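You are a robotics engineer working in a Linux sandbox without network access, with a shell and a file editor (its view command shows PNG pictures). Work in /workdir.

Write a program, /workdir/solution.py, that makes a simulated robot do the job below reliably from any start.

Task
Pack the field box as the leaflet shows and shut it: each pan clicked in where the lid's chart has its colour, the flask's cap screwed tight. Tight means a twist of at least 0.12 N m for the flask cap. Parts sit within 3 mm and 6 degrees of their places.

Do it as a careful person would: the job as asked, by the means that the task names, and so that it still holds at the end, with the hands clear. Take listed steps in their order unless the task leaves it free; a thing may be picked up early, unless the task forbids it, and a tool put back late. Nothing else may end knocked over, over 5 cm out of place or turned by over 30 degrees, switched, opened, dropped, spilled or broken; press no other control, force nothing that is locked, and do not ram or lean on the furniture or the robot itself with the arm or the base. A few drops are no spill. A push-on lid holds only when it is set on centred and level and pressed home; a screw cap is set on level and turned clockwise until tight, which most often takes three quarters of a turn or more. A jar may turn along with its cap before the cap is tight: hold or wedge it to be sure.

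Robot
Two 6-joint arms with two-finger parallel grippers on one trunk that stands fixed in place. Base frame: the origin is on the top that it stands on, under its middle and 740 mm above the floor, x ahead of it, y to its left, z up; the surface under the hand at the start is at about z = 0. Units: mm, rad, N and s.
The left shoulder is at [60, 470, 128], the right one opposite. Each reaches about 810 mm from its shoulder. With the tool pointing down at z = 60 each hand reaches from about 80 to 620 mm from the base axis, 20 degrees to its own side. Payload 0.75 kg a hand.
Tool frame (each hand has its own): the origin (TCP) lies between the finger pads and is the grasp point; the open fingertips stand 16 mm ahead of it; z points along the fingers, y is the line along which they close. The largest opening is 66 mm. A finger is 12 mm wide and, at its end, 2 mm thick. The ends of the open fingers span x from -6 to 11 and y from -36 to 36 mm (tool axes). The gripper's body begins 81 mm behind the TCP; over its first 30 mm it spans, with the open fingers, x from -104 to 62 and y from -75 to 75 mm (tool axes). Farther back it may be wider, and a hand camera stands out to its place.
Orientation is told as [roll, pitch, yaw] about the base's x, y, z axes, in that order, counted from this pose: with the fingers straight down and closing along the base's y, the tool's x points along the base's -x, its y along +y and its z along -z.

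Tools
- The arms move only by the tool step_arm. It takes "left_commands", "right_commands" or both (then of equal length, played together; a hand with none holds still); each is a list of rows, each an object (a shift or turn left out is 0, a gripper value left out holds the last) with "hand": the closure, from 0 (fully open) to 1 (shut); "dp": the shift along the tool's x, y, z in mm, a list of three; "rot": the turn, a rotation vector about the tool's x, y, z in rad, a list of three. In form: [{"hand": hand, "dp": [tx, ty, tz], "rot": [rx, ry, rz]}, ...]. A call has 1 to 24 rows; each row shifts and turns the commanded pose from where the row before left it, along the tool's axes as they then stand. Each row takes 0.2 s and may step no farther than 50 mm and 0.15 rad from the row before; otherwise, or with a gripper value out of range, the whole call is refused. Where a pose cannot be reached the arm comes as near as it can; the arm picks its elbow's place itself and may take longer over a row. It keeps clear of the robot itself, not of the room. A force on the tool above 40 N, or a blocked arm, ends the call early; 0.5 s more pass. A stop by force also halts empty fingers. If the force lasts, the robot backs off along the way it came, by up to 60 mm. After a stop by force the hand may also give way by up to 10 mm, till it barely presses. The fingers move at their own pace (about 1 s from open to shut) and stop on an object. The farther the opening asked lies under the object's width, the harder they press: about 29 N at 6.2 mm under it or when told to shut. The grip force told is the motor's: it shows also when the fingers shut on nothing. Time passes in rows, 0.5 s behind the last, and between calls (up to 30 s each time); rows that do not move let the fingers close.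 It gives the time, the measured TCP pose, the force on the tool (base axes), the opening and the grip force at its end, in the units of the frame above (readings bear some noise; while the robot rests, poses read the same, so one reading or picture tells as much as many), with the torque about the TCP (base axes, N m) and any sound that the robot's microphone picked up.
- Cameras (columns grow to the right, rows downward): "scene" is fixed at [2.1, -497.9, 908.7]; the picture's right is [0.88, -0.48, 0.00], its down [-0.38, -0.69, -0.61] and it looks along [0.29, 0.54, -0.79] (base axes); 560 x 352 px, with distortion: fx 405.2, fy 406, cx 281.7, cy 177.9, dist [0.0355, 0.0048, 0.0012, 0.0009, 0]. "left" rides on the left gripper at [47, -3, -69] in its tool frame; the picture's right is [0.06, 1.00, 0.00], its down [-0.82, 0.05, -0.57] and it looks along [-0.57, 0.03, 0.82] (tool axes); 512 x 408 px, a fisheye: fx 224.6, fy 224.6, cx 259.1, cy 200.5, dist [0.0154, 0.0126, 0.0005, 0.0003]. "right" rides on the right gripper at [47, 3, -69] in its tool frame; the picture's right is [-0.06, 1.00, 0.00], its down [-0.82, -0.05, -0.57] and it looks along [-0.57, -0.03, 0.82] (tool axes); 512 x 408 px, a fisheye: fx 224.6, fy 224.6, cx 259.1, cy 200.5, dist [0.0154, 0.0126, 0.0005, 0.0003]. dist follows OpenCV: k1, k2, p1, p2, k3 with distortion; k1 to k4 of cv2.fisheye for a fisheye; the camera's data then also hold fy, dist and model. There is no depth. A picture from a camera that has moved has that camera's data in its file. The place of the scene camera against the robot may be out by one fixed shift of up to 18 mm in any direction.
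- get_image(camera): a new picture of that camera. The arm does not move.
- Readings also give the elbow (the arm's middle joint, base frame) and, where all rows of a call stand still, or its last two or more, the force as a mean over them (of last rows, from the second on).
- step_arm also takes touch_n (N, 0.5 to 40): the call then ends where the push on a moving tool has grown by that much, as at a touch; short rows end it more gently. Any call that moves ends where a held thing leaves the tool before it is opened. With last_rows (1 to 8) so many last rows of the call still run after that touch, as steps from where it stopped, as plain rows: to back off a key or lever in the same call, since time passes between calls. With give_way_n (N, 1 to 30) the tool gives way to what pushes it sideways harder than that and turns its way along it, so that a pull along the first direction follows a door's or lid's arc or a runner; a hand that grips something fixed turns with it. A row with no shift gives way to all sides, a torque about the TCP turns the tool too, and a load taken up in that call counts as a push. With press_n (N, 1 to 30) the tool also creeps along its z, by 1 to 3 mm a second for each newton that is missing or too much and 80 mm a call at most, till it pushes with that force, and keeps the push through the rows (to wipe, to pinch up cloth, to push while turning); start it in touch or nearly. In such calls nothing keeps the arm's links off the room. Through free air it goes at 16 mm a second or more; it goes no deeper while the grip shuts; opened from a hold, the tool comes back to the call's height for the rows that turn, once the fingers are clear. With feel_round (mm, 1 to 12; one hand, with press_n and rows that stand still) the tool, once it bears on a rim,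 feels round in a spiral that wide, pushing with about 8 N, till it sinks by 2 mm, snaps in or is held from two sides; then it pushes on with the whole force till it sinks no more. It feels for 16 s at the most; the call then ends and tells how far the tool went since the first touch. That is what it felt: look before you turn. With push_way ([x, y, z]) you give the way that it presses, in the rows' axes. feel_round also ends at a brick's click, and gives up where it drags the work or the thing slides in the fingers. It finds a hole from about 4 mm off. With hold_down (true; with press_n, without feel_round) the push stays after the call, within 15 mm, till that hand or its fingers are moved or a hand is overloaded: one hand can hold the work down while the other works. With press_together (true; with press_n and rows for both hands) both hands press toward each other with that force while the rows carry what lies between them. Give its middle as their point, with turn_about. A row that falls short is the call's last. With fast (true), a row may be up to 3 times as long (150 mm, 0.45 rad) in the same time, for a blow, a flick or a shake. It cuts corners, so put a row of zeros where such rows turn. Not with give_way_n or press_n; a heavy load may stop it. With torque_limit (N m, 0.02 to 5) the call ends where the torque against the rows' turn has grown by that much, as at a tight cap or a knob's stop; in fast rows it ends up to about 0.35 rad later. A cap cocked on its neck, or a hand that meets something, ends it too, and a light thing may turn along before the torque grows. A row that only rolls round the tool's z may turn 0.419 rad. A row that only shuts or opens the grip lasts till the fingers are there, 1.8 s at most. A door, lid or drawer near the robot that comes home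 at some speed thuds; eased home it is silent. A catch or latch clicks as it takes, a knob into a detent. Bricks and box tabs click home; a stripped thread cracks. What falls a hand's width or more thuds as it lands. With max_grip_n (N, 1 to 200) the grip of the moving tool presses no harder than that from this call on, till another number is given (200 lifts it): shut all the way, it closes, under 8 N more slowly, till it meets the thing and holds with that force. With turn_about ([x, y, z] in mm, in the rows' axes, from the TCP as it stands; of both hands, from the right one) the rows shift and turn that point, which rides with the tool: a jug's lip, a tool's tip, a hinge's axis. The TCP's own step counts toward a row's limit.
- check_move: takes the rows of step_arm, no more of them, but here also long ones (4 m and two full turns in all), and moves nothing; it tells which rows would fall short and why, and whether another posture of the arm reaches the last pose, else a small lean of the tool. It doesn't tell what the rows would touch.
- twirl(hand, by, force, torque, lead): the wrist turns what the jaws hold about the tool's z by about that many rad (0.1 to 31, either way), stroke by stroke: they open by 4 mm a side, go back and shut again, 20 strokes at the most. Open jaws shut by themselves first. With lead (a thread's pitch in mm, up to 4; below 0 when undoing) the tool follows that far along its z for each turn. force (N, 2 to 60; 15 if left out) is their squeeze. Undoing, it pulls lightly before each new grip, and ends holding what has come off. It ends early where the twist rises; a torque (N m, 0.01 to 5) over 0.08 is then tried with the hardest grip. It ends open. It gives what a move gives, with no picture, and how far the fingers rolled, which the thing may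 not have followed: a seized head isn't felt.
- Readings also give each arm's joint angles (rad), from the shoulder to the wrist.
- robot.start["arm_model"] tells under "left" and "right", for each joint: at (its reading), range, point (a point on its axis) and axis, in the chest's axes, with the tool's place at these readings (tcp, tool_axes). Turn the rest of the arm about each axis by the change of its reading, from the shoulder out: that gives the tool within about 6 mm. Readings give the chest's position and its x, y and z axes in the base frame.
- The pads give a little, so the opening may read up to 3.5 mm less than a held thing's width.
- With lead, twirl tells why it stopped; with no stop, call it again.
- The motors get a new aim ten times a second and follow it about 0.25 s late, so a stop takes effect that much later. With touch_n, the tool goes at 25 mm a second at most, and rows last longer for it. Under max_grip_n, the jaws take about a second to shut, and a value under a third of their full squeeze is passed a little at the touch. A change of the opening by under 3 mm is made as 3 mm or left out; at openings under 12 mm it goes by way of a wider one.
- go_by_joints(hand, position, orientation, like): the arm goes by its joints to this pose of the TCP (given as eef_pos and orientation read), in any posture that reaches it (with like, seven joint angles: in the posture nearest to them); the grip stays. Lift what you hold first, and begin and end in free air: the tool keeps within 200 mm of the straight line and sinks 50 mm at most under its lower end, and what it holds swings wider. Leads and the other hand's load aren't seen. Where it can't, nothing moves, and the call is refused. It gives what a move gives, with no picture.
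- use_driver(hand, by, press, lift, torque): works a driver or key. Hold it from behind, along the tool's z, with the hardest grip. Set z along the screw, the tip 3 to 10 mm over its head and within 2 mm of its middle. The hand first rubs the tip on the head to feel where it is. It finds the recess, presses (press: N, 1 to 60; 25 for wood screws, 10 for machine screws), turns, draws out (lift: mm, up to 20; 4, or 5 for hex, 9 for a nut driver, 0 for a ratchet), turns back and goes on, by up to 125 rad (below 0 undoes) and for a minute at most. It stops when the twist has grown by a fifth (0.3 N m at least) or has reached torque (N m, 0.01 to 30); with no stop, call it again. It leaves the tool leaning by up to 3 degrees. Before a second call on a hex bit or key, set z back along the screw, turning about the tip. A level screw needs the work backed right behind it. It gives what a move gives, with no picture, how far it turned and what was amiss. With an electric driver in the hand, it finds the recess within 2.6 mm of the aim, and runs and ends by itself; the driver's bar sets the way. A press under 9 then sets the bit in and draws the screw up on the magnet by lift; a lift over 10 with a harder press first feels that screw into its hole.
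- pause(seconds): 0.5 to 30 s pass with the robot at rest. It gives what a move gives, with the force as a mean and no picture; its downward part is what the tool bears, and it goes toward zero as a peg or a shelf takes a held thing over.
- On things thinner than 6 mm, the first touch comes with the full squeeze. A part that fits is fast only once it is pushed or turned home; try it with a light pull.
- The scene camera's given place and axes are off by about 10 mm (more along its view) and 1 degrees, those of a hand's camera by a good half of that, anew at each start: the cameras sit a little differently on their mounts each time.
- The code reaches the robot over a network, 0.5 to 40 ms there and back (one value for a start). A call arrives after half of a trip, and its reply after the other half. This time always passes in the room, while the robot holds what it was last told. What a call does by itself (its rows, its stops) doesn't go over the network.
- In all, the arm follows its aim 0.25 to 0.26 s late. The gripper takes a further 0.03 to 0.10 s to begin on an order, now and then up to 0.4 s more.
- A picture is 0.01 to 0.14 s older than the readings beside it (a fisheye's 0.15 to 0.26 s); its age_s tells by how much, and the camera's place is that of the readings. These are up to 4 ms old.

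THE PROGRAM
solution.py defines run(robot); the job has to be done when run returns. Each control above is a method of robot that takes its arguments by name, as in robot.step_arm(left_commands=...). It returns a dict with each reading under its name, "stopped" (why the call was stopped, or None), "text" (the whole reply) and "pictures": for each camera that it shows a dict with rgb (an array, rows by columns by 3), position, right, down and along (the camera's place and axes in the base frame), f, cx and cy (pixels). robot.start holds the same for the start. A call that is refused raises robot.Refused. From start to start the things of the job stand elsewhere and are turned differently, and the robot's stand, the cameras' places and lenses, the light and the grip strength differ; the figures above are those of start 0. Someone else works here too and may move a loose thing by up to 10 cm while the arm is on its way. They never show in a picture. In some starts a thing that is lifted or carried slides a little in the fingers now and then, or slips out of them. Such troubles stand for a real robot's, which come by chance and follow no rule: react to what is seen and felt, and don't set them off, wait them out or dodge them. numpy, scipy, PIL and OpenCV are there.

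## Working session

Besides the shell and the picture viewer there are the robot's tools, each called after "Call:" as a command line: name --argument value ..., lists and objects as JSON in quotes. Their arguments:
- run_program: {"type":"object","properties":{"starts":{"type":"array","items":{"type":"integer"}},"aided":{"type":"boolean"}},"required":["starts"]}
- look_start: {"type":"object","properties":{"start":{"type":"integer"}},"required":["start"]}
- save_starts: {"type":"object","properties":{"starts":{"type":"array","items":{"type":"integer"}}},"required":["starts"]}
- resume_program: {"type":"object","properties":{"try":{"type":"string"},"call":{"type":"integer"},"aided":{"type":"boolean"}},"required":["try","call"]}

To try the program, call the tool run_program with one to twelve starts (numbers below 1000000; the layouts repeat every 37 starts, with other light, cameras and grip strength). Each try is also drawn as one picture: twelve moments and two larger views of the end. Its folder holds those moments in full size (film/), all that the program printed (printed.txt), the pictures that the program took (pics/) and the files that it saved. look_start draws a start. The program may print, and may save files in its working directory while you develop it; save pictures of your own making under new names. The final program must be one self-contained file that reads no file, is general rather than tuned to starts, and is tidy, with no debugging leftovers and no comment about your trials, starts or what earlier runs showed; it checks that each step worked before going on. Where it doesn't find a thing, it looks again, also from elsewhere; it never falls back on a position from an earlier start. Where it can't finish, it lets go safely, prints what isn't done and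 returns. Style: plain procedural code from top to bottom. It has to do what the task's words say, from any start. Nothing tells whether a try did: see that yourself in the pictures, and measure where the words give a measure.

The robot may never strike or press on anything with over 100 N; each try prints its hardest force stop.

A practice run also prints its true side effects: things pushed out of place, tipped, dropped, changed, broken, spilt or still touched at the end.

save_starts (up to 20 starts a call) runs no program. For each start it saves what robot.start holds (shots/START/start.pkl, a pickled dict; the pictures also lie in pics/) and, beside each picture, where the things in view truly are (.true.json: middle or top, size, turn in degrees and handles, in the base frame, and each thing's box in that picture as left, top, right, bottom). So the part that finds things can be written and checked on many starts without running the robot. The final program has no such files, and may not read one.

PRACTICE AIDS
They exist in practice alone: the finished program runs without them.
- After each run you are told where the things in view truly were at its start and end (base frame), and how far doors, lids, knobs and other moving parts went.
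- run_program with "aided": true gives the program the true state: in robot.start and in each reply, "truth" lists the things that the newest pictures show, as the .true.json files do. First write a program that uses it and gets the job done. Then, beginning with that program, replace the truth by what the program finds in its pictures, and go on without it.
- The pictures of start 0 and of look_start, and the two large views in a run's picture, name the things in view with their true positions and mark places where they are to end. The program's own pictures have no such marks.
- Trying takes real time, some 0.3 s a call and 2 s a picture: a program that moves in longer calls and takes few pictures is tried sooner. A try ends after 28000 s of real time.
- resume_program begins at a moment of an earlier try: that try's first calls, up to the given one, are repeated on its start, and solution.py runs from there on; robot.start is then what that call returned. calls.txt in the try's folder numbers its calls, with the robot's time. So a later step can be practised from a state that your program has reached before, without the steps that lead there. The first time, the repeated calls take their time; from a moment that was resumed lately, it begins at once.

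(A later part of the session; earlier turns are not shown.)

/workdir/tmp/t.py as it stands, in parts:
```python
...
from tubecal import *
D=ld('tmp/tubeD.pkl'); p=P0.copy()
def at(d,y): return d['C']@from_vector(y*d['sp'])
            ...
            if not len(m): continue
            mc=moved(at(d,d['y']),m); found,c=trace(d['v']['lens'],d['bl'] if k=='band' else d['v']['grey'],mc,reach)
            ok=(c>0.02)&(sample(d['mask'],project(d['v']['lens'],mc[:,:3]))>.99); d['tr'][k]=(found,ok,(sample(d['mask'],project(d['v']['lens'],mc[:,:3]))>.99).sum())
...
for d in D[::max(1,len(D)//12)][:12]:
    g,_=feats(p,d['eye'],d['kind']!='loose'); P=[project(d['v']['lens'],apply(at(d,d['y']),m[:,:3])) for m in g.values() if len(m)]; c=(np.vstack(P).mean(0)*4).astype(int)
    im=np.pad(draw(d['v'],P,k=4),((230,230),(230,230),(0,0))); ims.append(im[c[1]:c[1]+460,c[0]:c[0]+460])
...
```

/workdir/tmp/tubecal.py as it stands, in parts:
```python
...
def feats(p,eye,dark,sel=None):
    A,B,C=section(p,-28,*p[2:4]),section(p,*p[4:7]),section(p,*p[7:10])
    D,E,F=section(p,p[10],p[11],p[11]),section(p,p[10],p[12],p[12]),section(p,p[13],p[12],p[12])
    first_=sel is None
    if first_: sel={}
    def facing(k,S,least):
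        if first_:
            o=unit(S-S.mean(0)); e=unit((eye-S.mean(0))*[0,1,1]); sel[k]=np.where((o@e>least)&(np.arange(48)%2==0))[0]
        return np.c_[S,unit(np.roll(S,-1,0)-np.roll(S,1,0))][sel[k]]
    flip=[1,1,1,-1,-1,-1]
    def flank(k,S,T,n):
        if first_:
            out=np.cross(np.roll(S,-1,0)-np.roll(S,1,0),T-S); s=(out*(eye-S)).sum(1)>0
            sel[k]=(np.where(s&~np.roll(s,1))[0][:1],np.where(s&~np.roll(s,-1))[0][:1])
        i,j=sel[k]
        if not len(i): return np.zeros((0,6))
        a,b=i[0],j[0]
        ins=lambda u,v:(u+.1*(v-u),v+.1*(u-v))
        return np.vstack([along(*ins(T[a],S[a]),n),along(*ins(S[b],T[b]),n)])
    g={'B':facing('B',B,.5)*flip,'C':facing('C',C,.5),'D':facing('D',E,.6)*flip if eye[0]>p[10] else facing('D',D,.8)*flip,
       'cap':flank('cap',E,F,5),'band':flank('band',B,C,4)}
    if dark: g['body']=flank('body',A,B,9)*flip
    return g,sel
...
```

View /workdir/tmp/o.png

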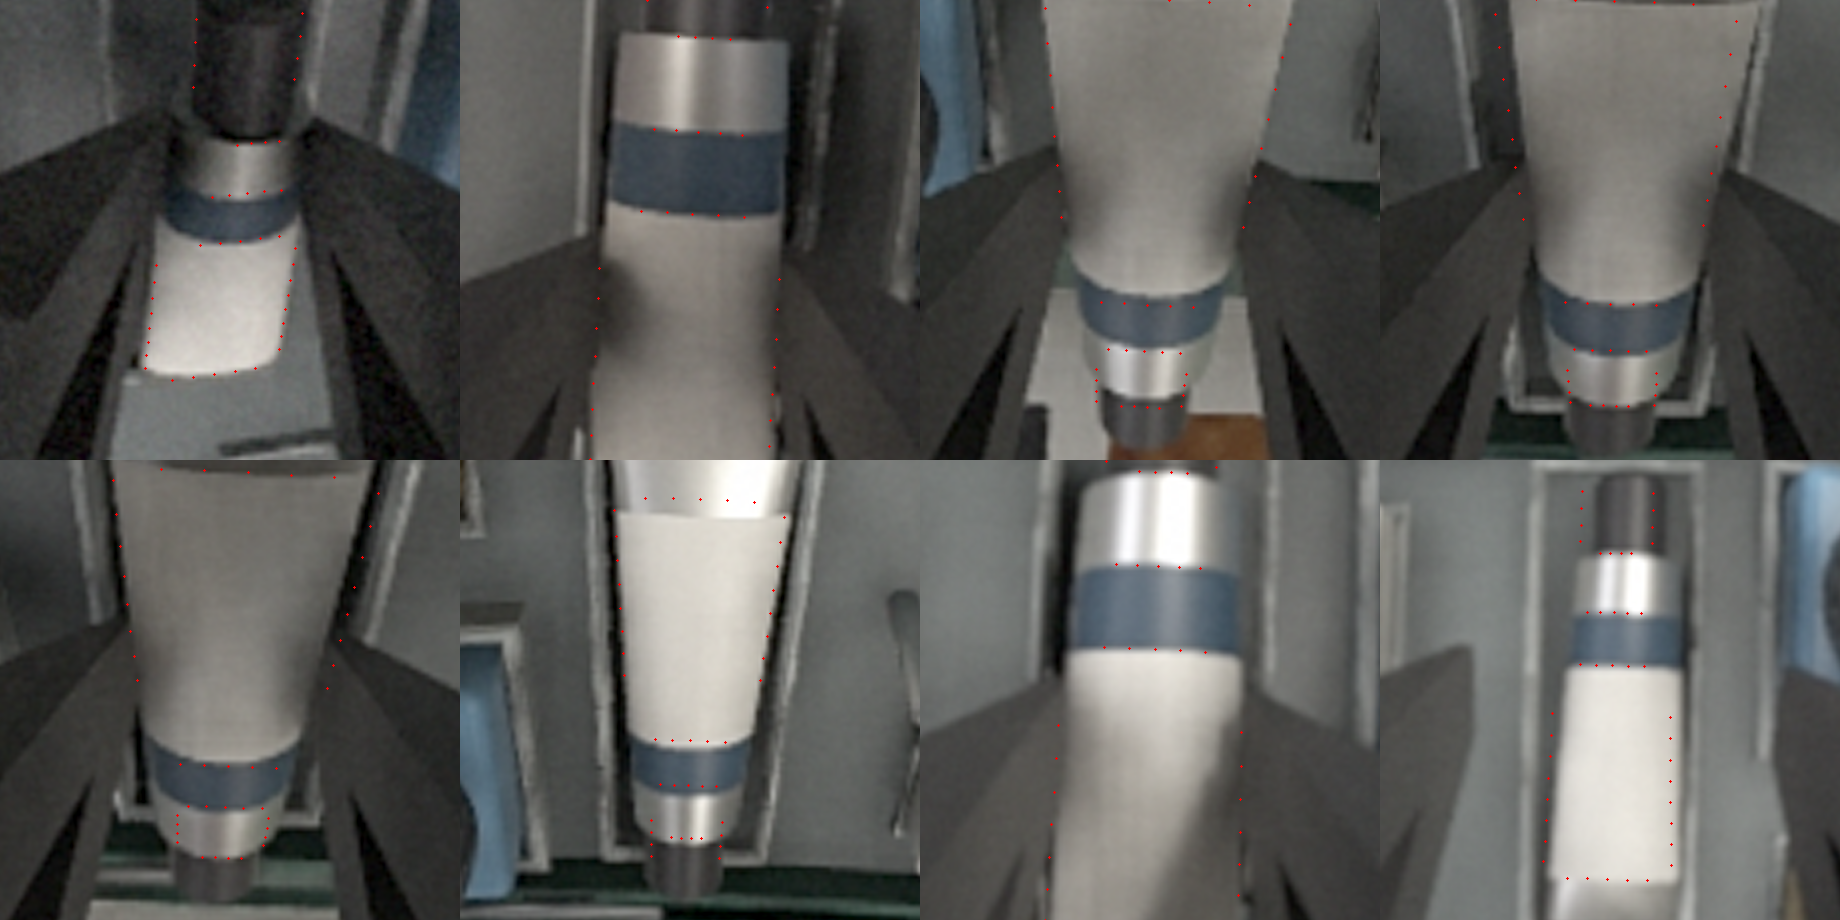

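```bash
cd /workdir; python tmp/tubecal.py && python tmp/t.py
```

```text
seen tube 0.8534883720930231 (array([ 4.31, -0.53,  0.74]), np.float64(0.0)) None
  box 135 184 [ 1.58  0.98  0.6  -0.56  2.09 -0.87] None
  box 39 201 [ 0.01  0.14  0.19 -0.01 -0.57 -0.28] (np.float64(364.6320962680392), np.float64(-49.61458104844694), np.float64(4.731729658040992))
  box 137 184 [ 0.11  0.   -0.3  -0.05  1.89 -0.79] [264.62  17.88  -1.55]
  box 136 183 [ 0.07  0.03 -0.39 -0.09  1.82 -0.8 ] [264.12  17.43  -1.56]
  box 136 183 [ 0.09  0.01 -0.39 -0.11  1.82 -0.8 ] [264.6   18.02  -1.56]
  box 128 189 [-0.01 -0.11 -0.12 -0.72  1.51 -0.81] [266.    20.9   -1.62]
  box 105 143 [ 0.   -0.77 -0.03  1.04 -1.49  0.11] None
  box 21 155 [-0.01 -0.1  -0.45  0.43 -0.84  0.03] (np.float64(169.0454063210408), np.float64(-86.97807100134243), np.float64(4.720040105786217))
  box 62 85 [-0.09 -0.05 -0.02  0.82 -1.25  0.29] [265.95  15.99  -1.57]
  box 41 85 [-0.19 -0.24 -0.06 -0.2   0.16  0.42] [267.33  17.81  -1.65]
  box 84 125 [ 0.12 -0.84 -1.02  0.21 -0.24  0.13] None
  box 27 144 [ 0.48 -0.08  1.45  0.22  0.9  -0.48] (np.float64(174.31256028479993), np.float64(-88.35523137014337), np.float64(4.756248282753722))
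  box 79 127 [-0.09 -0.03 -0.56  0.32 -0.69  0.03] [265.69  16.27  -1.57]
seen tube 0.9418762600699135 (array([-0.61,  2.  ,  0.38]), np.float64(0.0)) None
seen tube 0.971343994140625 (array([ 0.71, -1.89,  1.59]), np.float64(0.0)) None
seen tube 0.8141780437425126 (array([1.05, 1.61, 0.63]), np.float64(0.0)) None
  box 120 135 [ 3.11  0.88  1.23  1.8   0.79 -3.35] None
  box 108 118 [-2.08  2.78  0.69  1.21  0.09 -0.86] None
  box 85 95 [-0.4  -0.16 -0.83 -0.26 -0.01 -0.18] None
  box 75 83 [-0.04 -0.06 -0.85 -0.26 -0.21  0.17] None
  box 130 136 [-0.45  0.12  0.04  0.32  1.02  0.15] None
  box 97 113 [ 0.08 -0.03 -0.05  0.46  0.55  0.63] None
  box 102 119 [-0.12 -0.15  0.45  0.65  0.69  0.8 ] None
seen tube 0.8366689742997635 (array([ 4.67, -0.62,  2.39]), np.float64(0.0)) None
seen tube 0.8274891996383668 (array([ 2.55,  0.05, -0.5 ]), np.float64(0.0)) None
  box 131 146 [ 0.06  0.07  0.18  0.57 -0.22 -0.59] None
  box 94 104 [-0.52 -0.26 -0.29 -0.53  0.21  0.18] None
  box 79 88 [-0.07 -0.37 -0.2  -0.01  0.36  0.07] None
  box 87 112 [-0.37 -0.54 -0.96  1.17 -0.56  0.57] None
  box 10 123 [0.36 0.48 0.56 1.03 0.06 0.36] (np.float64(193.4641516405841), np.float64(112.59099181234751), np.float64(2.9013383033683655))
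  box 55 83 [ 0.19 -0.66 -0.2   0.09 -0.29 -0.26] None
  box 11 116 [-0.03 -0.52 -0.41 -0.41 -0.03  0.04] (np.float64(176.2943204661201), np.float64(109.05085386714543), np.float64(2.969886767381739))
seen tube 0.7883720930232558 (array([1.61, 5.01, 0.24]), np.float64(0.0)) None
  box 120 124 [ 1.81  0.37 -0.19  0.53 -0.15 -2.24] None
seen tube 0.8644714261210242 (array([ 3.21, -0.64, -1.22]), np.float64(0.0)) None
  box 159 165 [-0.01  0.31  0.25  0.52 -0.22 -0.15] None
seen tube 0.8383991385615149 (array([-1.31,  2.26, -1.21]), np.float64(0.0)) None
seen tube 0.9562260466952656 (array([-46.31,   8.24,  -0.97]), np.float64(6.927660057653402)) None
seen tube 0.8895769984223121 (array([-1.71,  0.33,  0.48]), np.float64(0.0)) None
seen tube 0.8929359824158424 (array([-49.16,  16.87,  -1.38]), np.float64(7.65395723588733)) None
seen tube 0.9400111830511758 (array([-0.26, -1.25, -1.71]), np.float64(0.0)) None
seen tube 0.383379207655441 (array([-14.58,  40.68, -19.26]), np.float64(17.082107537475622)) None
seen tube 0.6058325972667961 (array([-106.1 ,   21.85,  -22.31]), np.float64(0.0)) None
seen tube 0.41228847784154554 (array([ 63.27, -58.9 ,  -3.94]), np.float64(0.0)) None
seen tube 0.4442834208177966 (array([  22.29, -149.76,   -4.48]), np.float64(0.0)) None
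seen tube 0.8696008587992469 (array([ 2.06, -0.48,  0.96]), np.float64(0.0)) None
seen tube 0.6758431196212769 (array([55.39,  0.41, -3.65]), np.float64(0.0)) None
seen tube 0.6700052499771117 (array([-0.36, -1.75,  0.31]), np.float64(0.0)) None
seen tube 0.8045816876167474 (array([ 1.83,  1.53, -0.86]), np.float64(0.0)) None
seen tube 0.6662125187951164 (array([5.39, 0.3 , 0.11]), np.float64(0.0)) None
seen tube 0.947964882296185 (array([ 3.89, -2.33,  1.74]), np.float64(0.0)) None
seen tube 0.8209302325581396 (array([ 0.93, -1.13, -0.53]), np.float64(0.0)) None
seen tube 0.8172742111738337 (array([-1.13, -0.43, -0.92]), np.float64(0.0)) None
  box 111 117 [-0.02  0.1   0.81  0.29 -0.   -0.41] None
  box 102 115 [-0.16  0.22 -0.3  -0.16  0.44 -0.39] None
  box 71 86 [ 0.19  0.28  0.83 -0.21  0.09 -0.69] None
  box 85 100 [-0.   -0.18  1.13 -0.    0.15 -0.44] None
  box 64 82 [ 0.2  -0.01  0.29 -0.02  0.04 -0.49] None
  box 10 110 [-0.42  0.37  0.49  0.38  0.21 -0.05] (np.float64(135.9380115615489), np.float64(130.37884984857297), np.float64(3.3207024177744273))
  box 57 76 [-0.14  0.04 -0.21  0.02  0.57  0.59] [220.34  47.41  -2.98]
seen tube 0.7013959814520443 (array([ 1.9 , -7.84, -0.61]), np.float64(0.0)) None
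seen tube 0.3459293226863063 (array([-56.2 , -56.64,  -3.96]), np.float64(0.0)) None
seen tube 0.3978551731553189 (array([ -35.62, -103.68,   -3.68]), np.float64(0.0)) None
seen tube 0.7373771429061888 (array([ 3.65, -5.51, -0.61]), np.float64(0.0)) None
seen tube 0.8456290051743791 (array([ 0.09, -0.71,  0.36]), np.float64(0.0)) None
seen tube 0.8071689029072606 (array([-0.72, -2.79,  1.25]), np.float64(0.0)) None
seen tube 0.8260134315490721 (array([ 0.43,  0.17, -0.35]), np.float64(0.0)) None
seen tube 0.8675810607274373 (array([-0.33, -0.74,  3.09]), np.float64(12.598459955871729)) None
seen tube 0.9017077445983886 (array([-1.24, -2.02,  1.24]), np.float64(0.0)) None
  box 129 136 [-0.71 -0.13  0.63 -0.13 -0.23  0.03] None
52 ['l', 'h', 'b', 'b', 'b', 'h', 'h', 'h', 'b', 'b', 'b', 'b', 'b', 'b', 'b', 'l', 'l', 'h', 'h', 'b', 'b', 'b', 'b', 'b', 'l', 'h', 'b', 'l', 'h', 'b', 'l', 'l', 'l', 'l', 'l', 'l', 'h', 'h', 'b', 'b', 'b', 'b', 'b', 'l', 'l', 'l', 'l', 'l', 'l', 'l', 'h', 'b']
[ 0.14  6.   10.6   2.5   5.7   8.5   7.6  13.6   8.1   8.1  22.3   7.7   5.7  35.5 ]
[ 0.14  6.   10.6   2.5   5.7   8.5   7.6  13.6   8.1   8.1  22.3   7.7   5.7  35.5 ]
[ 0.12  6.74 10.51  2.75  6.48  8.58  8.77 14.68  7.72  9.37 23.18  8.64  5.44 35.5 ]
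[ 0.11  6.73 10.51  1.96  6.33  8.58  8.98 14.68  7.64  9.57 23.19  8.97  5.44 35.5 ]
[ 0.11  6.78 10.51  1.83  6.27  8.61  8.88 14.75  7.62  9.46 23.25  8.96  5.45 35.5 ]
[ 0.11  6.79 10.52  1.8   6.28  8.63  8.8  14.77  7.63  9.38 23.3   9.05  5.45 35.5 ]
021 33 l [ 2.07 -1.85 -0.82  0.11  0.35  3.91] B 0/8 C 0/9 D 2/5 cap 10/10 band 2/8 
021 35 h [-0.29  0.17  0.69 -0.06 -0.17 -0.11] B 0/8 C 4/9 D 2/5 cap 10/10 band 7/8 body 0/0 
021 39 b [ 1.18  0.72 -0.19  0.03  0.06 -3.43] B 0/9 C 2/9 D 0/5 cap 5/10 band 0/8 body 9/18 [0.1  1.64]
021 47 b [-0.49 -1.67 -0.23 -0.86 -0.05 -5.35] B 0/8 C 2/8 D 0/5 cap 0/10 band 0/8 body 11/16 [ 0.18 -1.46]
021 48 b [-0.2  -1.59 -0.15 -0.42 -0.05 -1.51] B 0/8 C 0/8 D 1/4 cap 0/10 band 1/8 body 9/16 [ 0.09 -1.17]
032 100 h [-3.31  0.16 -0.66 -0.02  0.27 -0.02] B 2/8 C 0/9 D 0/7 cap 10/10 band 0/8 body 2/2 
032 102 h [-3.76  0.19 -1.55  0.01  0.36 -0.37] B 4/8 C 0/9 D 0/7 cap 10/10 band 0/8 body 2/2 
032 147 h [-1.95 -0.02  0.1   0.13 -0.28  0.02] B 3/8 C 0/9 D 0/5 cap 10/10 band 2/8 body 1/1 
032 149 b [ 2.57  0.01  0.24 -0.05 -0.01  0.03] B 0/9 C 0/9 D 2/5 cap 10/10 band 2/8 body 18/18 [0.12 2.63]
032 151 b [ 1.97  0.28 -0.05 -0.32 -0.01 -0.28] B 0/8 C 6/8 D 0/4 cap 8/10 band 5/8 body 18/18 [-0.2   1.98]
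032 173 b [ 0.57  0.05  0.03  0.02 -0.02  1.27] B 0/0 C 0/0 D 0/0 cap 0/0 band 0/0 body 12/12 [0.06 1.46]
032 174 b [ 0.59  0.14  0.04  0.04 -0.02  1.37] B 0/0 C 0/0 D 0/0 cap 0/0 band 0/0 body 11/11 [-0.03  1.47]
032 175 b [ 1.24  0.1   0.04  0.03 -0.03  1.24] B 0/0 C 0/0 D 0/0 cap 0/0 band 0/0 body 16/16 [0.01 2.12]
032 179 b [ 0.47 -0.3   0.07 -0.04  0.17  5.99] B 0/8 C 0/8 D 2/5 cap 9/10 band 0/8 body 9/18 [0.41 1.35]
032 180 b [ 0.99  0.02  0.06 -0.54  0.29  5.6 ] B 0/8 C 2/8 D 2/5 cap 9/10 band 0/8 body 9/18 [0.09 1.87]
032 96 l [-0.58  2.92  1.24 -0.16 -0.39 -5.42] B 0/8 C 0/9 D 0/7 cap 10/10 band 4/8 
033 251 l [-4.09  1.21 -0.1  -0.15 -0.22 -1.52] B 0/6 C 6/6 D 2/7 cap 8/9 band 1/4 
033 254 h [ 0.86  0.04  0.45 -0.19  0.21  0.18] B 0/7 C 1/6 D 5/7 cap 10/10 band 0/0 body 6/6 
033 255 h [-4.23 -0.07 -0.42 -0.14  0.18  0.11] B 0/7 C 2/7 D 2/7 cap 5/10 band 0/0 body 8/8 
033 256 b [-0.03 -1.34 -0.17  1.    0.02 -0.14] B 0/9 C 0/9 D 3/7 cap 5/10 band 2/8 body 16/18 [-0.72  1.66]
033 266 b [ 3.96 -0.75  0.17  0.5   0.1  -0.77] B 0/0 C 0/0 D 0/0 cap 0/0 band 0/0 body 12/12 [-0.28  3.87]
033 267 b [ 3.77 -0.72  0.19  0.56  0.13 -0.68] B 0/0 C 0/0 D 0/0 cap 0/0 band 0/0 body 10/10 [-0.32  3.67]
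034 113 b [3.91 0.71 0.16 0.17 0.2  0.15] B 6/8 C 4/9 D 1/5 cap 3/10 band 1/8 body 4/13 [0.66 3.6 ]
034 114 b [ 3.31  0.95  0.18  0.23  0.25 -0.25] B 6/8 C 5/9 D 0/5 cap 2/10 band 1/8 body 4/13 [0.42 3.  ]
034 93 l [-1.42 -2.76  1.31  0.14 -0.44  4.86] B 0/9 C 0/9 D 0/7 cap 10/10 band 4/8 
034 96 h [ 1.48 -0.15 -0.18  0.09  0.25  0.36] B 0/9 C 0/9 D 2/5 cap 10/10 band 5/8 body 1/1 
034 98 b [-2.37  0.68  0.02 -0.02 -0.01 -1.29] B 1/9 C 0/9 D 0/7 cap 5/10 band 0/8 body 5/18 [ 2.01 -1.92]
035 131 l [-2.38  1.43  0.45  0.01 -0.07 -2.78] B 1/8 C 1/9 D 0/7 cap 10/10 band 3/8 
035 134 h [-1.74 -0.14 -1.64  0.15  0.61 -1.49] B 3/7 C 0/9 D 0/7 cap 5/10 band 2/8 body 1/1 
035 136 b [ 1.07 -1.01 -0.05  0.06  0.04 -1.92] B 0/8 C 0/9 D 6/7 cap 5/10 band 2/8 body 9/18 [-0.5   2.43]
035 67 l [ 1.37  0.3  -0.15  0.03  0.17 -0.64] B 0/9 C 5/9 D 0/5 cap 10/10 band 3/8 
035 78 l [ 1.34 -1.42 -0.15  0.03  0.1   2.2 ] B 0/8 C 3/8 D 0/4 cap 7/10 band 2/8 
035 83 l [-2.59 -1.86  0.82  0.1  -0.27  3.59] B 0/8 C 2/9 D 0/5 cap 10/10 band 2/8 
036 105 l [-3.9  -0.1  -0.5  -0.17  0.01  0.18] B 1/8 C 4/8 D 0/7 cap 9/10 band 1/8 
036 43 l [ 2.05  0.36  0.02 -0.08  0.23 -0.83] B 1/8 C 3/8 D 1/5 cap 9/10 band 2/8 
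036 103 l [-0.37  0.37  0.11  0.13 -0.02 -0.49] B 0/8 C 4/9 D 1/5 cap 9/10 band 3/8 
036 108 h [ 3.35  0.72  1.12 -0.04  0.12 -0.27] B 8/9 C 9/9 D 0/5 cap 4/10 band 2/8 body 6/6 
036 111 h [ 0.95 -0.74  1.23 -0.07 -0.61  1.77] B 6/8 C 7/9 D 2/5 cap 3/10 band 0/7 body 6/8 
036 114 b [ 1.73  0.03  0.42  0.05  0.34 -0.54] B 0/9 C 1/9 D 2/5 cap 2/10 band 8/8 body 18/18 [ 0.  -1.9]
036 124 b [ 5.58 -1.36  0.03 -0.38 -0.11 -2.78] B 6/8 C 6/8 D 0/5 cap 0/10 band 1/8 body 15/17 [0.94 1.73]
036 125 b [ 5.24 -1.43  0.09 -0.2  -0.19 -3.01] B 6/8 C 8/8 D 2/5 cap 0/10 band 1/8 body 16/16 [1.01 1.39]
036 126 b [ 5.56 -1.3   0.1  -0.2  -0.18 -2.85] B 6/8 C 7/8 D 1/5 cap 0/10 band 0/8 body 15/15 [0.89 1.71]
036 127 b [ 5.49 -1.28  0.03 -0.34 -0.15 -2.53] B 7/8 C 6/8 D 2/5 cap 0/10 band 1/8 body 18/18 [0.87 1.64]
036 28 l [ 0.3   0.82  0.41  0.05  0.21 -2.41] B 1/8 C 2/9 D 3/5 cap 8/10 band 4/8 
036 55 l [-0.69  3.31 -0.01 -0.12 -0.01 -1.64] B 0/8 C 0/7 D 0/1 cap 1/1 band 2/7 
037 108 l [-4.48 -2.59  0.79  0.04 -0.23  5.31] B 0/8 C 1/9 D 0/5 cap 9/10 band 1/8 
037 111 l [ 2.02 -1.65  0.5   0.    0.06  3.42] B 0/8 C 0/9 D 1/5 cap 10/10 band 2/8 
037 112 l [-3.48 -2.8   0.77  0.07 -0.14  5.52] B 0/8 C 3/9 D 0/5 cap 9/10 band 1/8 
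037 114 l [-2.05 -1.93  0.97 -0.   -0.28  6.67] B 0/8 C 0/9 D 0/5 cap 9/10 band 3/8 
037 117 l [-1.57 -1.57  0.67 -0.02 -0.19  3.25] B 0/4 C 0/9 D 0/5 cap 9/10 band 2/8 
037 120 h [-4.5  -0.17  0.78  0.    0.03  0.23] B 3/8 C 1/9 D 0/5 cap 6/10 band 2/8 body 4/5 
037 122 b [ 0.67 -1.38  0.11  0.16 -0.07 -1.21] B 0/8 C 1/9 D 0/5 cap 10/10 band 5/8 body 18/18 [0.03 1.68]Traceback (most recent call last):
  File "/workdir/tmp/t.py", line 37, in <module>
    save(np.vstack([np.hstack(ims[k:k+4]) for k in (0,4,8)]))
                    ~~~~~~~~~^^^^^^^^^^^^
    return _nx.concatenate(arrs, 1, dtype=dtype, casting=casting)
           ~~~~~~~~~~~~~~~^^^^^^^^^^^^^^^^^^^^^^^^^^^^^^^^^^^^^^^
ValueError: all the input array dimensions except for the concatenation axis must match exactly, but along dimension 0, the array at index 0 has size 460 and the array at index 3 has size 0
```

```bash
cd /workdir; sed -i "s/g={'B':facing('B',B,.5)\*flip,'C':facing('C',C,.5),'D':facing('D',E,.6)\*flip if eye\[0\]>p\[10\] else facing('D',D,.8)\*flip,/g={'B':facing('B',B,.5),'C':facing('C',C,.5)*flip,'D':facing('D',E,.6) if eye[0]>p[10] else facing('D',D,.8),/" tmp/tubecal.py; sed -i "s/^D=ld('tmp\/tubeD.pkl'); p=P0.copy()/D=[d for d in ld('tmp\/tubeD.pkl') if d['f'][5:8]!='021' and int(d['f'].split('_')[-1][:-4]) not in (173,174,175,179,266,267,124,125,126,55,113)]; p=P0.copy()/; s/c=(np.vstack(P).mean(0)\*4).astype(int)/c=(np.vstack(P).mean(0)*4).astype(int).clip(0,1600)/" tmp/t.py; python tmp/t.py | cut -c1-130
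```

```text
[ 0.14  6.   10.6   2.5   5.7   8.5   7.6  13.6   8.1   8.1  22.3   7.7   5.7  35.5 ]
[ 0.14  6.   10.6   2.5   5.7   8.5   7.6  13.6   8.1   8.1  22.3   7.7   5.7  35.5 ]
[ 0.12  6.18 10.59  2.37  6.01  8.75  5.98 13.87  7.62  6.2  22.67  6.94  5.53 35.5 ]
[ 0.12  6.22 10.61  2.22  5.96  8.79  5.74 13.85  7.56  5.97 22.67  6.7   5.52 35.5 ]
[ 0.12  6.25 10.64  2.08  5.89  8.79  5.65 13.78  7.49  5.89 22.62  6.6   5.52 35.5 ]
[ 0.12  6.26 10.65  2.12  5.88  8.79  5.62 13.76  7.47  5.86 22.62  6.58  5.52 35.5 ]
032 100 h [-0.25  0.08 -2.37 -0.51 -0.02 -0.22] B 7/7 C 7/7 D 7/7 cap 10/10 band 0/8 body 1/1 
032 102 h [-0.57  0.12 -3.09 -0.52  0.33 -0.6 ] B 7/7 C 7/7 D 7/7 cap 10/10 band 0/8 body 1/1 
032 147 h [ 0.6  -0.08  0.06 -0.04  1.1   0.02] B 7/7 C 7/7 D 5/5 cap 10/10 band 3/8 body 0/0 
032 149 b [ 0.55 -0.02  0.38 -0.03  0.01 -0.03] B 7/7 C 7/7 D 5/5 cap 10/10 band 3/8 body 18/18 [0.15 0.62]
032 151 b [ 0.6   0.34 -0.01 -0.25 -0.09 -0.48] B 6/6 C 7/7 D 4/4 cap 8/10 band 2/8 body 17/18 [-0.26  0.61]
032 180 b [-0.09 -0.77  0.08 -0.66  0.34  6.16] B 7/8 C 8/8 D 5/5 cap 9/10 band 3/8 body 5/18 [0.88 0.79]
032 96 l [ 0.64  2.73  0.66 -0.24 -0.05 -5.33] B 7/7 C 7/7 D 7/7 cap 10/10 band 3/8 
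033 251 l [-0.47 -0.13 -1.26 -0.04 -1.12  0.57] B 5/5 C 5/5 D 7/7 cap 10/10 band 0/4 
033 254 h [-0.58 -0.73 -0.95 -1.08 -1.04  0.7 ] B 7/7 C 7/7 D 7/7 cap 10/10 band 0/0 body 6/6 
033 255 h [-2.09 -0.96 -2.32 -0.59 -0.51  0.69] B 7/7 C 7/7 D 7/7 cap 5/10 band 0/0 body 6/6 
033 256 b [-1.44 -1.56 -0.28  0.89 -0.17 -0.19] B 7/7 C 7/7 D 7/7 cap 5/10 band 2/8 body 14/18 [-0.5   0.25]
034 114 b [0.6  1.08 0.16 0.41 0.07 4.77] B 5/7 C 7/7 D 5/5 cap 0/10 band 0/8 body 9/12 [0.32 0.29]
034 93 l [ 0.64 -2.42  1.05 -0.06 -0.22  4.58] B 7/7 C 7/7 D 7/7 cap 10/10 band 2/8 
034 96 h [ 0.22 -0.35  0.69 -0.2   1.32  0.54] B 7/7 C 7/7 D 5/5 cap 9/10 band 5/8 body 0/0 
034 98 b [-0.3   1.42  0.06  0.09 -0.05  0.11] B 3/7 C 2/7 D 5/7 cap 3/10 band 0/8 body 8/18 [1.27 0.14]
035 131 l [ 0.43  1.63 -1.26 -0.23 -0.42 -3.3 ] B 6/6 C 7/7 D 7/7 cap 10/10 band 3/8 
035 134 h [-0.71 -0.28 -1.78  0.13  0.76 -1.3 ] B 7/7 C 7/7 D 7/7 cap 5/10 band 2/8 body 0/0 
035 136 b [-1.   -0.97 -0.16  0.25 -0.16 -1.96] B 7/7 C 7/7 D 7/7 cap 5/10 band 3/8 body 9/18 [-0.54  0.36]
035 67 l [ 1.46 -0.09 -0.03  0.05 -0.03  0.2 ] B 7/7 C 7/7 D 5/5 cap 9/10 band 4/8 
035 78 l [ 1.3   0.85 -0.42 -0.26  0.59 -1.67] B 7/7 C 7/7 D 5/5 cap 7/10 band 2/8 
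035 83 l [ 0.5  -1.55  0.24  0.03  0.26  3.17] B 6/6 C 7/7 D 5/5 cap 10/10 band 3/8 
036 105 l [-1.99 -3.62 -1.7  -0.58 -0.36  5.61] B 7/7 C 7/7 D 6/7 cap 10/10 band 0/8 
036 43 l [ 1.6  -0.76  0.32  0.1  -0.27  1.67] B 7/7 C 7/7 D 5/5 cap 8/10 band 2/8 
036 103 l [ 0.6  -0.11 -0.22 -0.17  0.52  0.29] B 6/7 C 7/7 D 5/5 cap 9/10 band 2/8 
036 108 h [-1.65  0.75  1.79 -0.26  0.38 -0.25] B 7/7 C 7/7 D 5/5 cap 2/10 band 1/5 body 10/10 
036 111 h [-2.33 -0.65  1.24  0.05 -1.72  1.67] B 6/7 C 7/7 D 5/5 cap 1/10 band 1/3 body 7/10 
036 114 b [ 1.89  0.18  0.36 -0.24  0.24 -0.  ] B 7/7 C 7/7 D 5/5 cap 2/10 band 3/8 body 18/18 [-0.14 -1.74]
036 127 b [ 3.26 -0.69  0.01 -0.24 -0.12 -0.88] B 7/7 C 8/8 D 4/4 cap 0/10 band 0/8 body 17/17 [ 0.29 -0.59]
036 28 l [ 0.85  4.5   0.03 -0.28  0.99 -8.34] B 6/7 C 8/8 D 4/4 cap 9/10 band 2/8 
037 108 l [ 0.54 -2.56  0.68 -0.14  0.42  5.38] B 7/7 C 7/7 D 5/5 cap 10/10 band 3/8 
037 111 l [ 0.8  -2.75  0.88  0.03  0.24  5.47] B 7/7 C 8/8 D 5/5 cap 10/10 band 3/8 
037 112 l [ 0.62 -2.97  0.88 -0.25  0.39  5.98] B 7/7 C 7/7 D 5/5 cap 10/10 band 2/8 
037 114 l [ 1.35 -1.83  1.53  0.21  0.07  7.23] B 7/7 C 7/7 D 5/5 cap 10/10 band 6/8 
037 117 l [ 0.71 -2.15  0.82  0.31  0.17  4.47] B 7/7 C 7/7 D 5/5 cap 10/10 band 5/8 
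037 120 h [ 0.31 -0.27  0.94  0.12  0.48  0.6 ] B 7/7 C 7/7 D 5/5 cap 10/10 band 8/8 body 0/0 
037 122 b [-0.2  -1.38  0.13  0.1  -0.14 -1.12] B 7/7 C 7/7 D 5/5 cap 10/10 band 4/8 body 18/18 [0.02 0.81]
```

View /workdir/tmp/o.png

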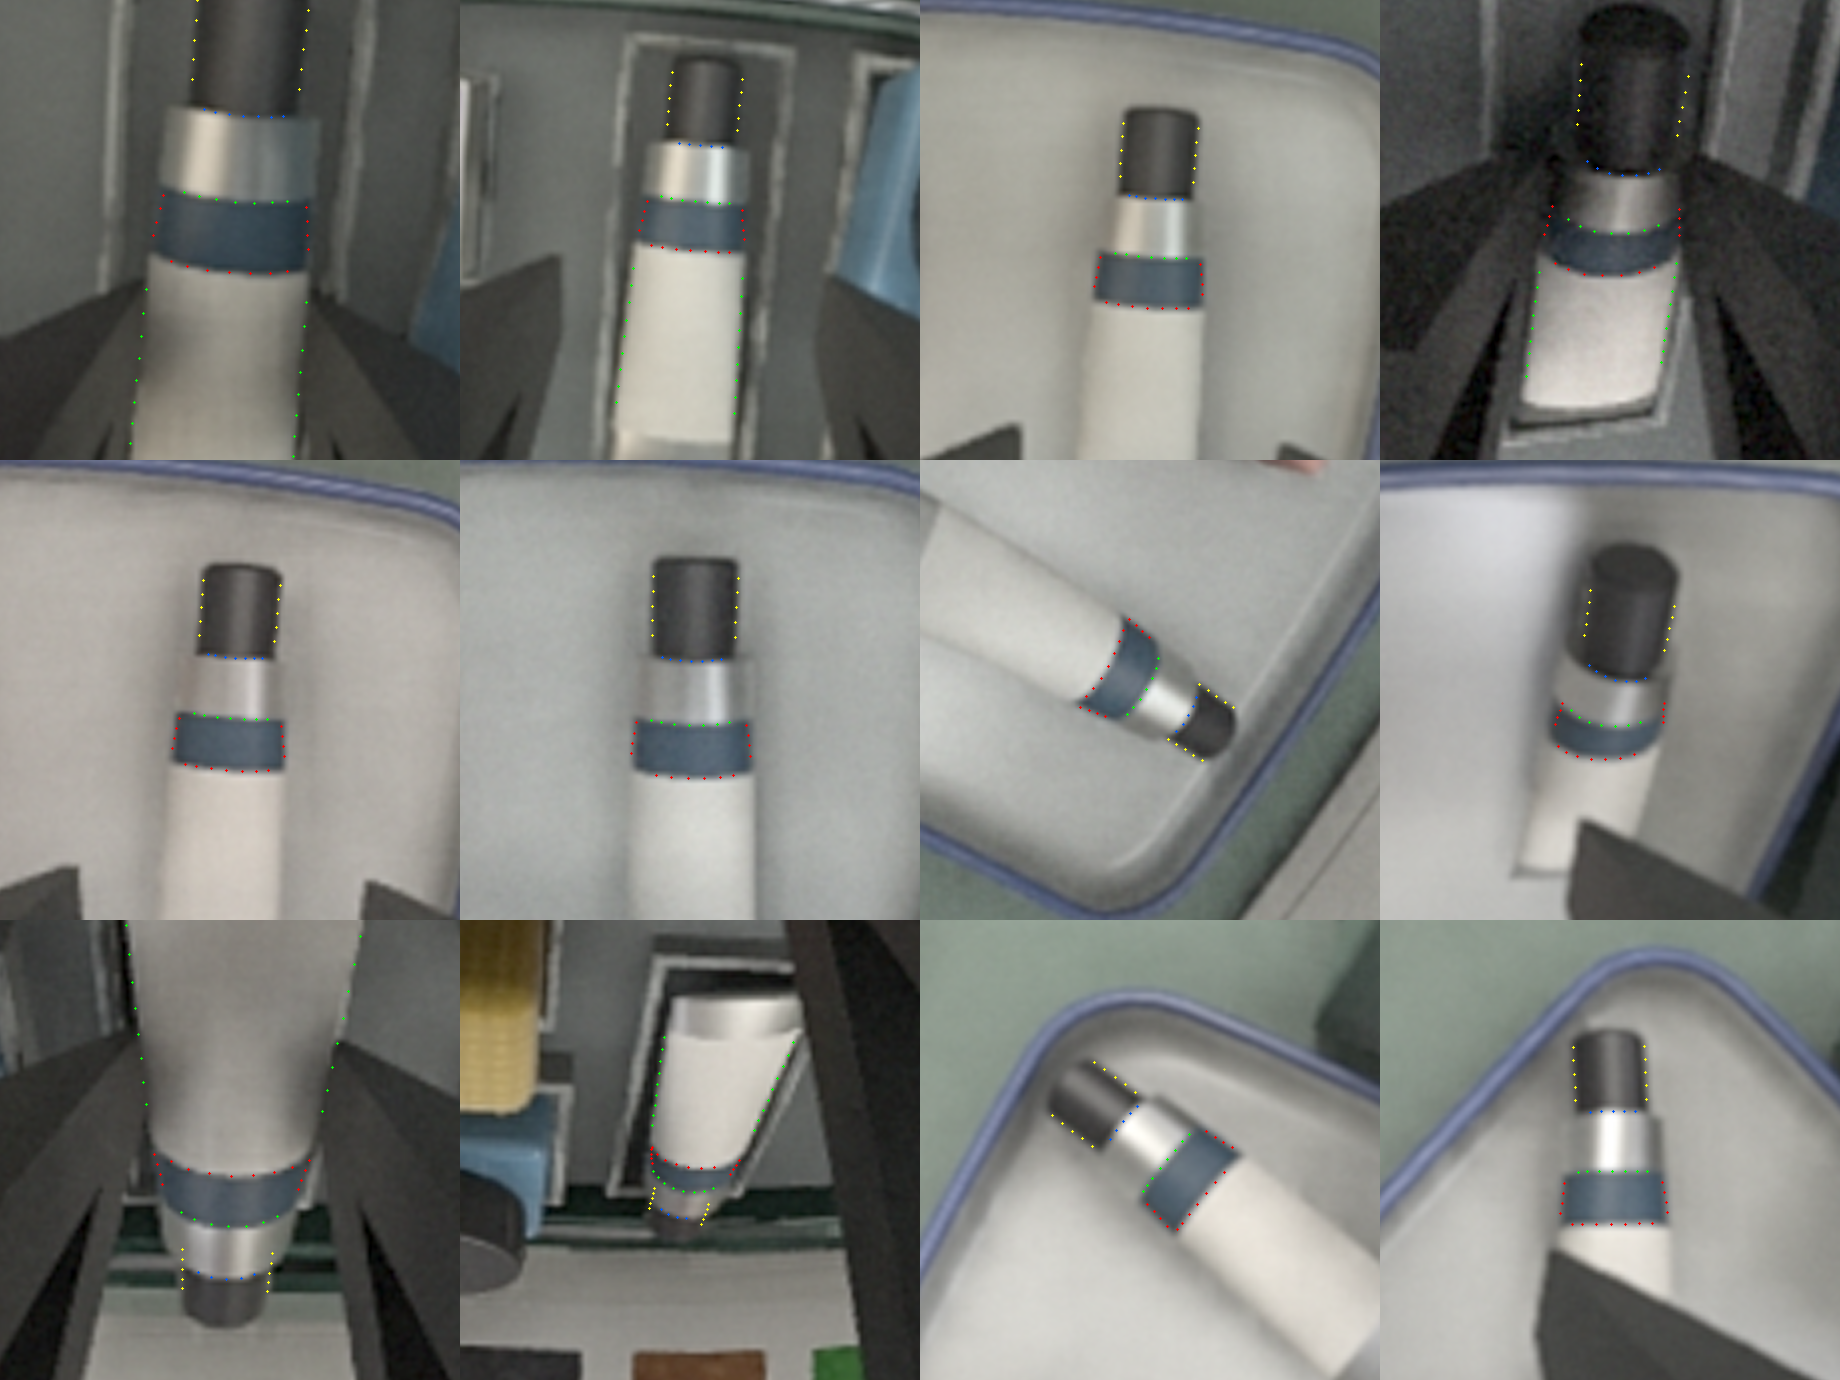

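```bash
cd /workdir; sed -i "s/d\['bl'\] if k=='band' else d\['v'\]\['grey'\]/d['v']['grey']/" tmp/t.py; sed -i "s/,'band':flank('band',B,C,4)}/}\n    if not dark: g['band']=flank('band',B,C,4)/" tmp/tubecal.py; python tmp/t.py | cut -c1-130 | sed -n '6p;13,14p;19p;25,30p'
```

```text
[ 0.12  6.23 10.66  2.43  5.88  8.79  5.77 13.76  7.85  5.91 22.59  6.64  5.52 35.5 ]
032 96 l [ 0.72  2.66  0.79 -0.26 -0.12 -5.21] B 7/7 C 7/7 D 7/7 cap 10/10 band 8/8 
033 251 l [-0.13  0.41 -1.03 -0.01 -1.24 -0.38] B 4/4 C 5/5 D 6/7 cap 10/10 band 4/4 
034 93 l [ 0.71 -2.44  1.17 -0.06 -0.26  4.62] B 7/7 C 7/7 D 7/7 cap 10/10 band 8/8 
035 67 l [ 1.25 -0.11  0.23  0.04 -0.02  0.25] B 7/7 C 7/7 D 5/5 cap 9/10 band 8/8 
035 78 l [ 1.15  0.63 -0.32  0.07  0.57 -1.38] B 7/7 C 6/7 D 5/5 cap 8/10 band 6/8 
035 83 l [ 0.51 -1.84  0.05 -0.03  0.45  3.71] B 6/6 C 7/7 D 5/5 cap 10/10 band 8/8 
036 105 l [-1.75 -3.97 -1.77 -0.55 -0.59  6.56] B 7/7 C 7/7 D 6/7 cap 10/10 band 4/8 
036 43 l [ 1.65 -0.78  0.19  0.16 -0.29  1.7 ] B 7/7 C 7/7 D 5/5 cap 8/10 band 8/8 
036 103 l [ 0.27 -0.22  0.11 -0.16  0.57  0.52] B 7/7 C 7/7 D 5/5 cap 9/10 band 8/8 
```

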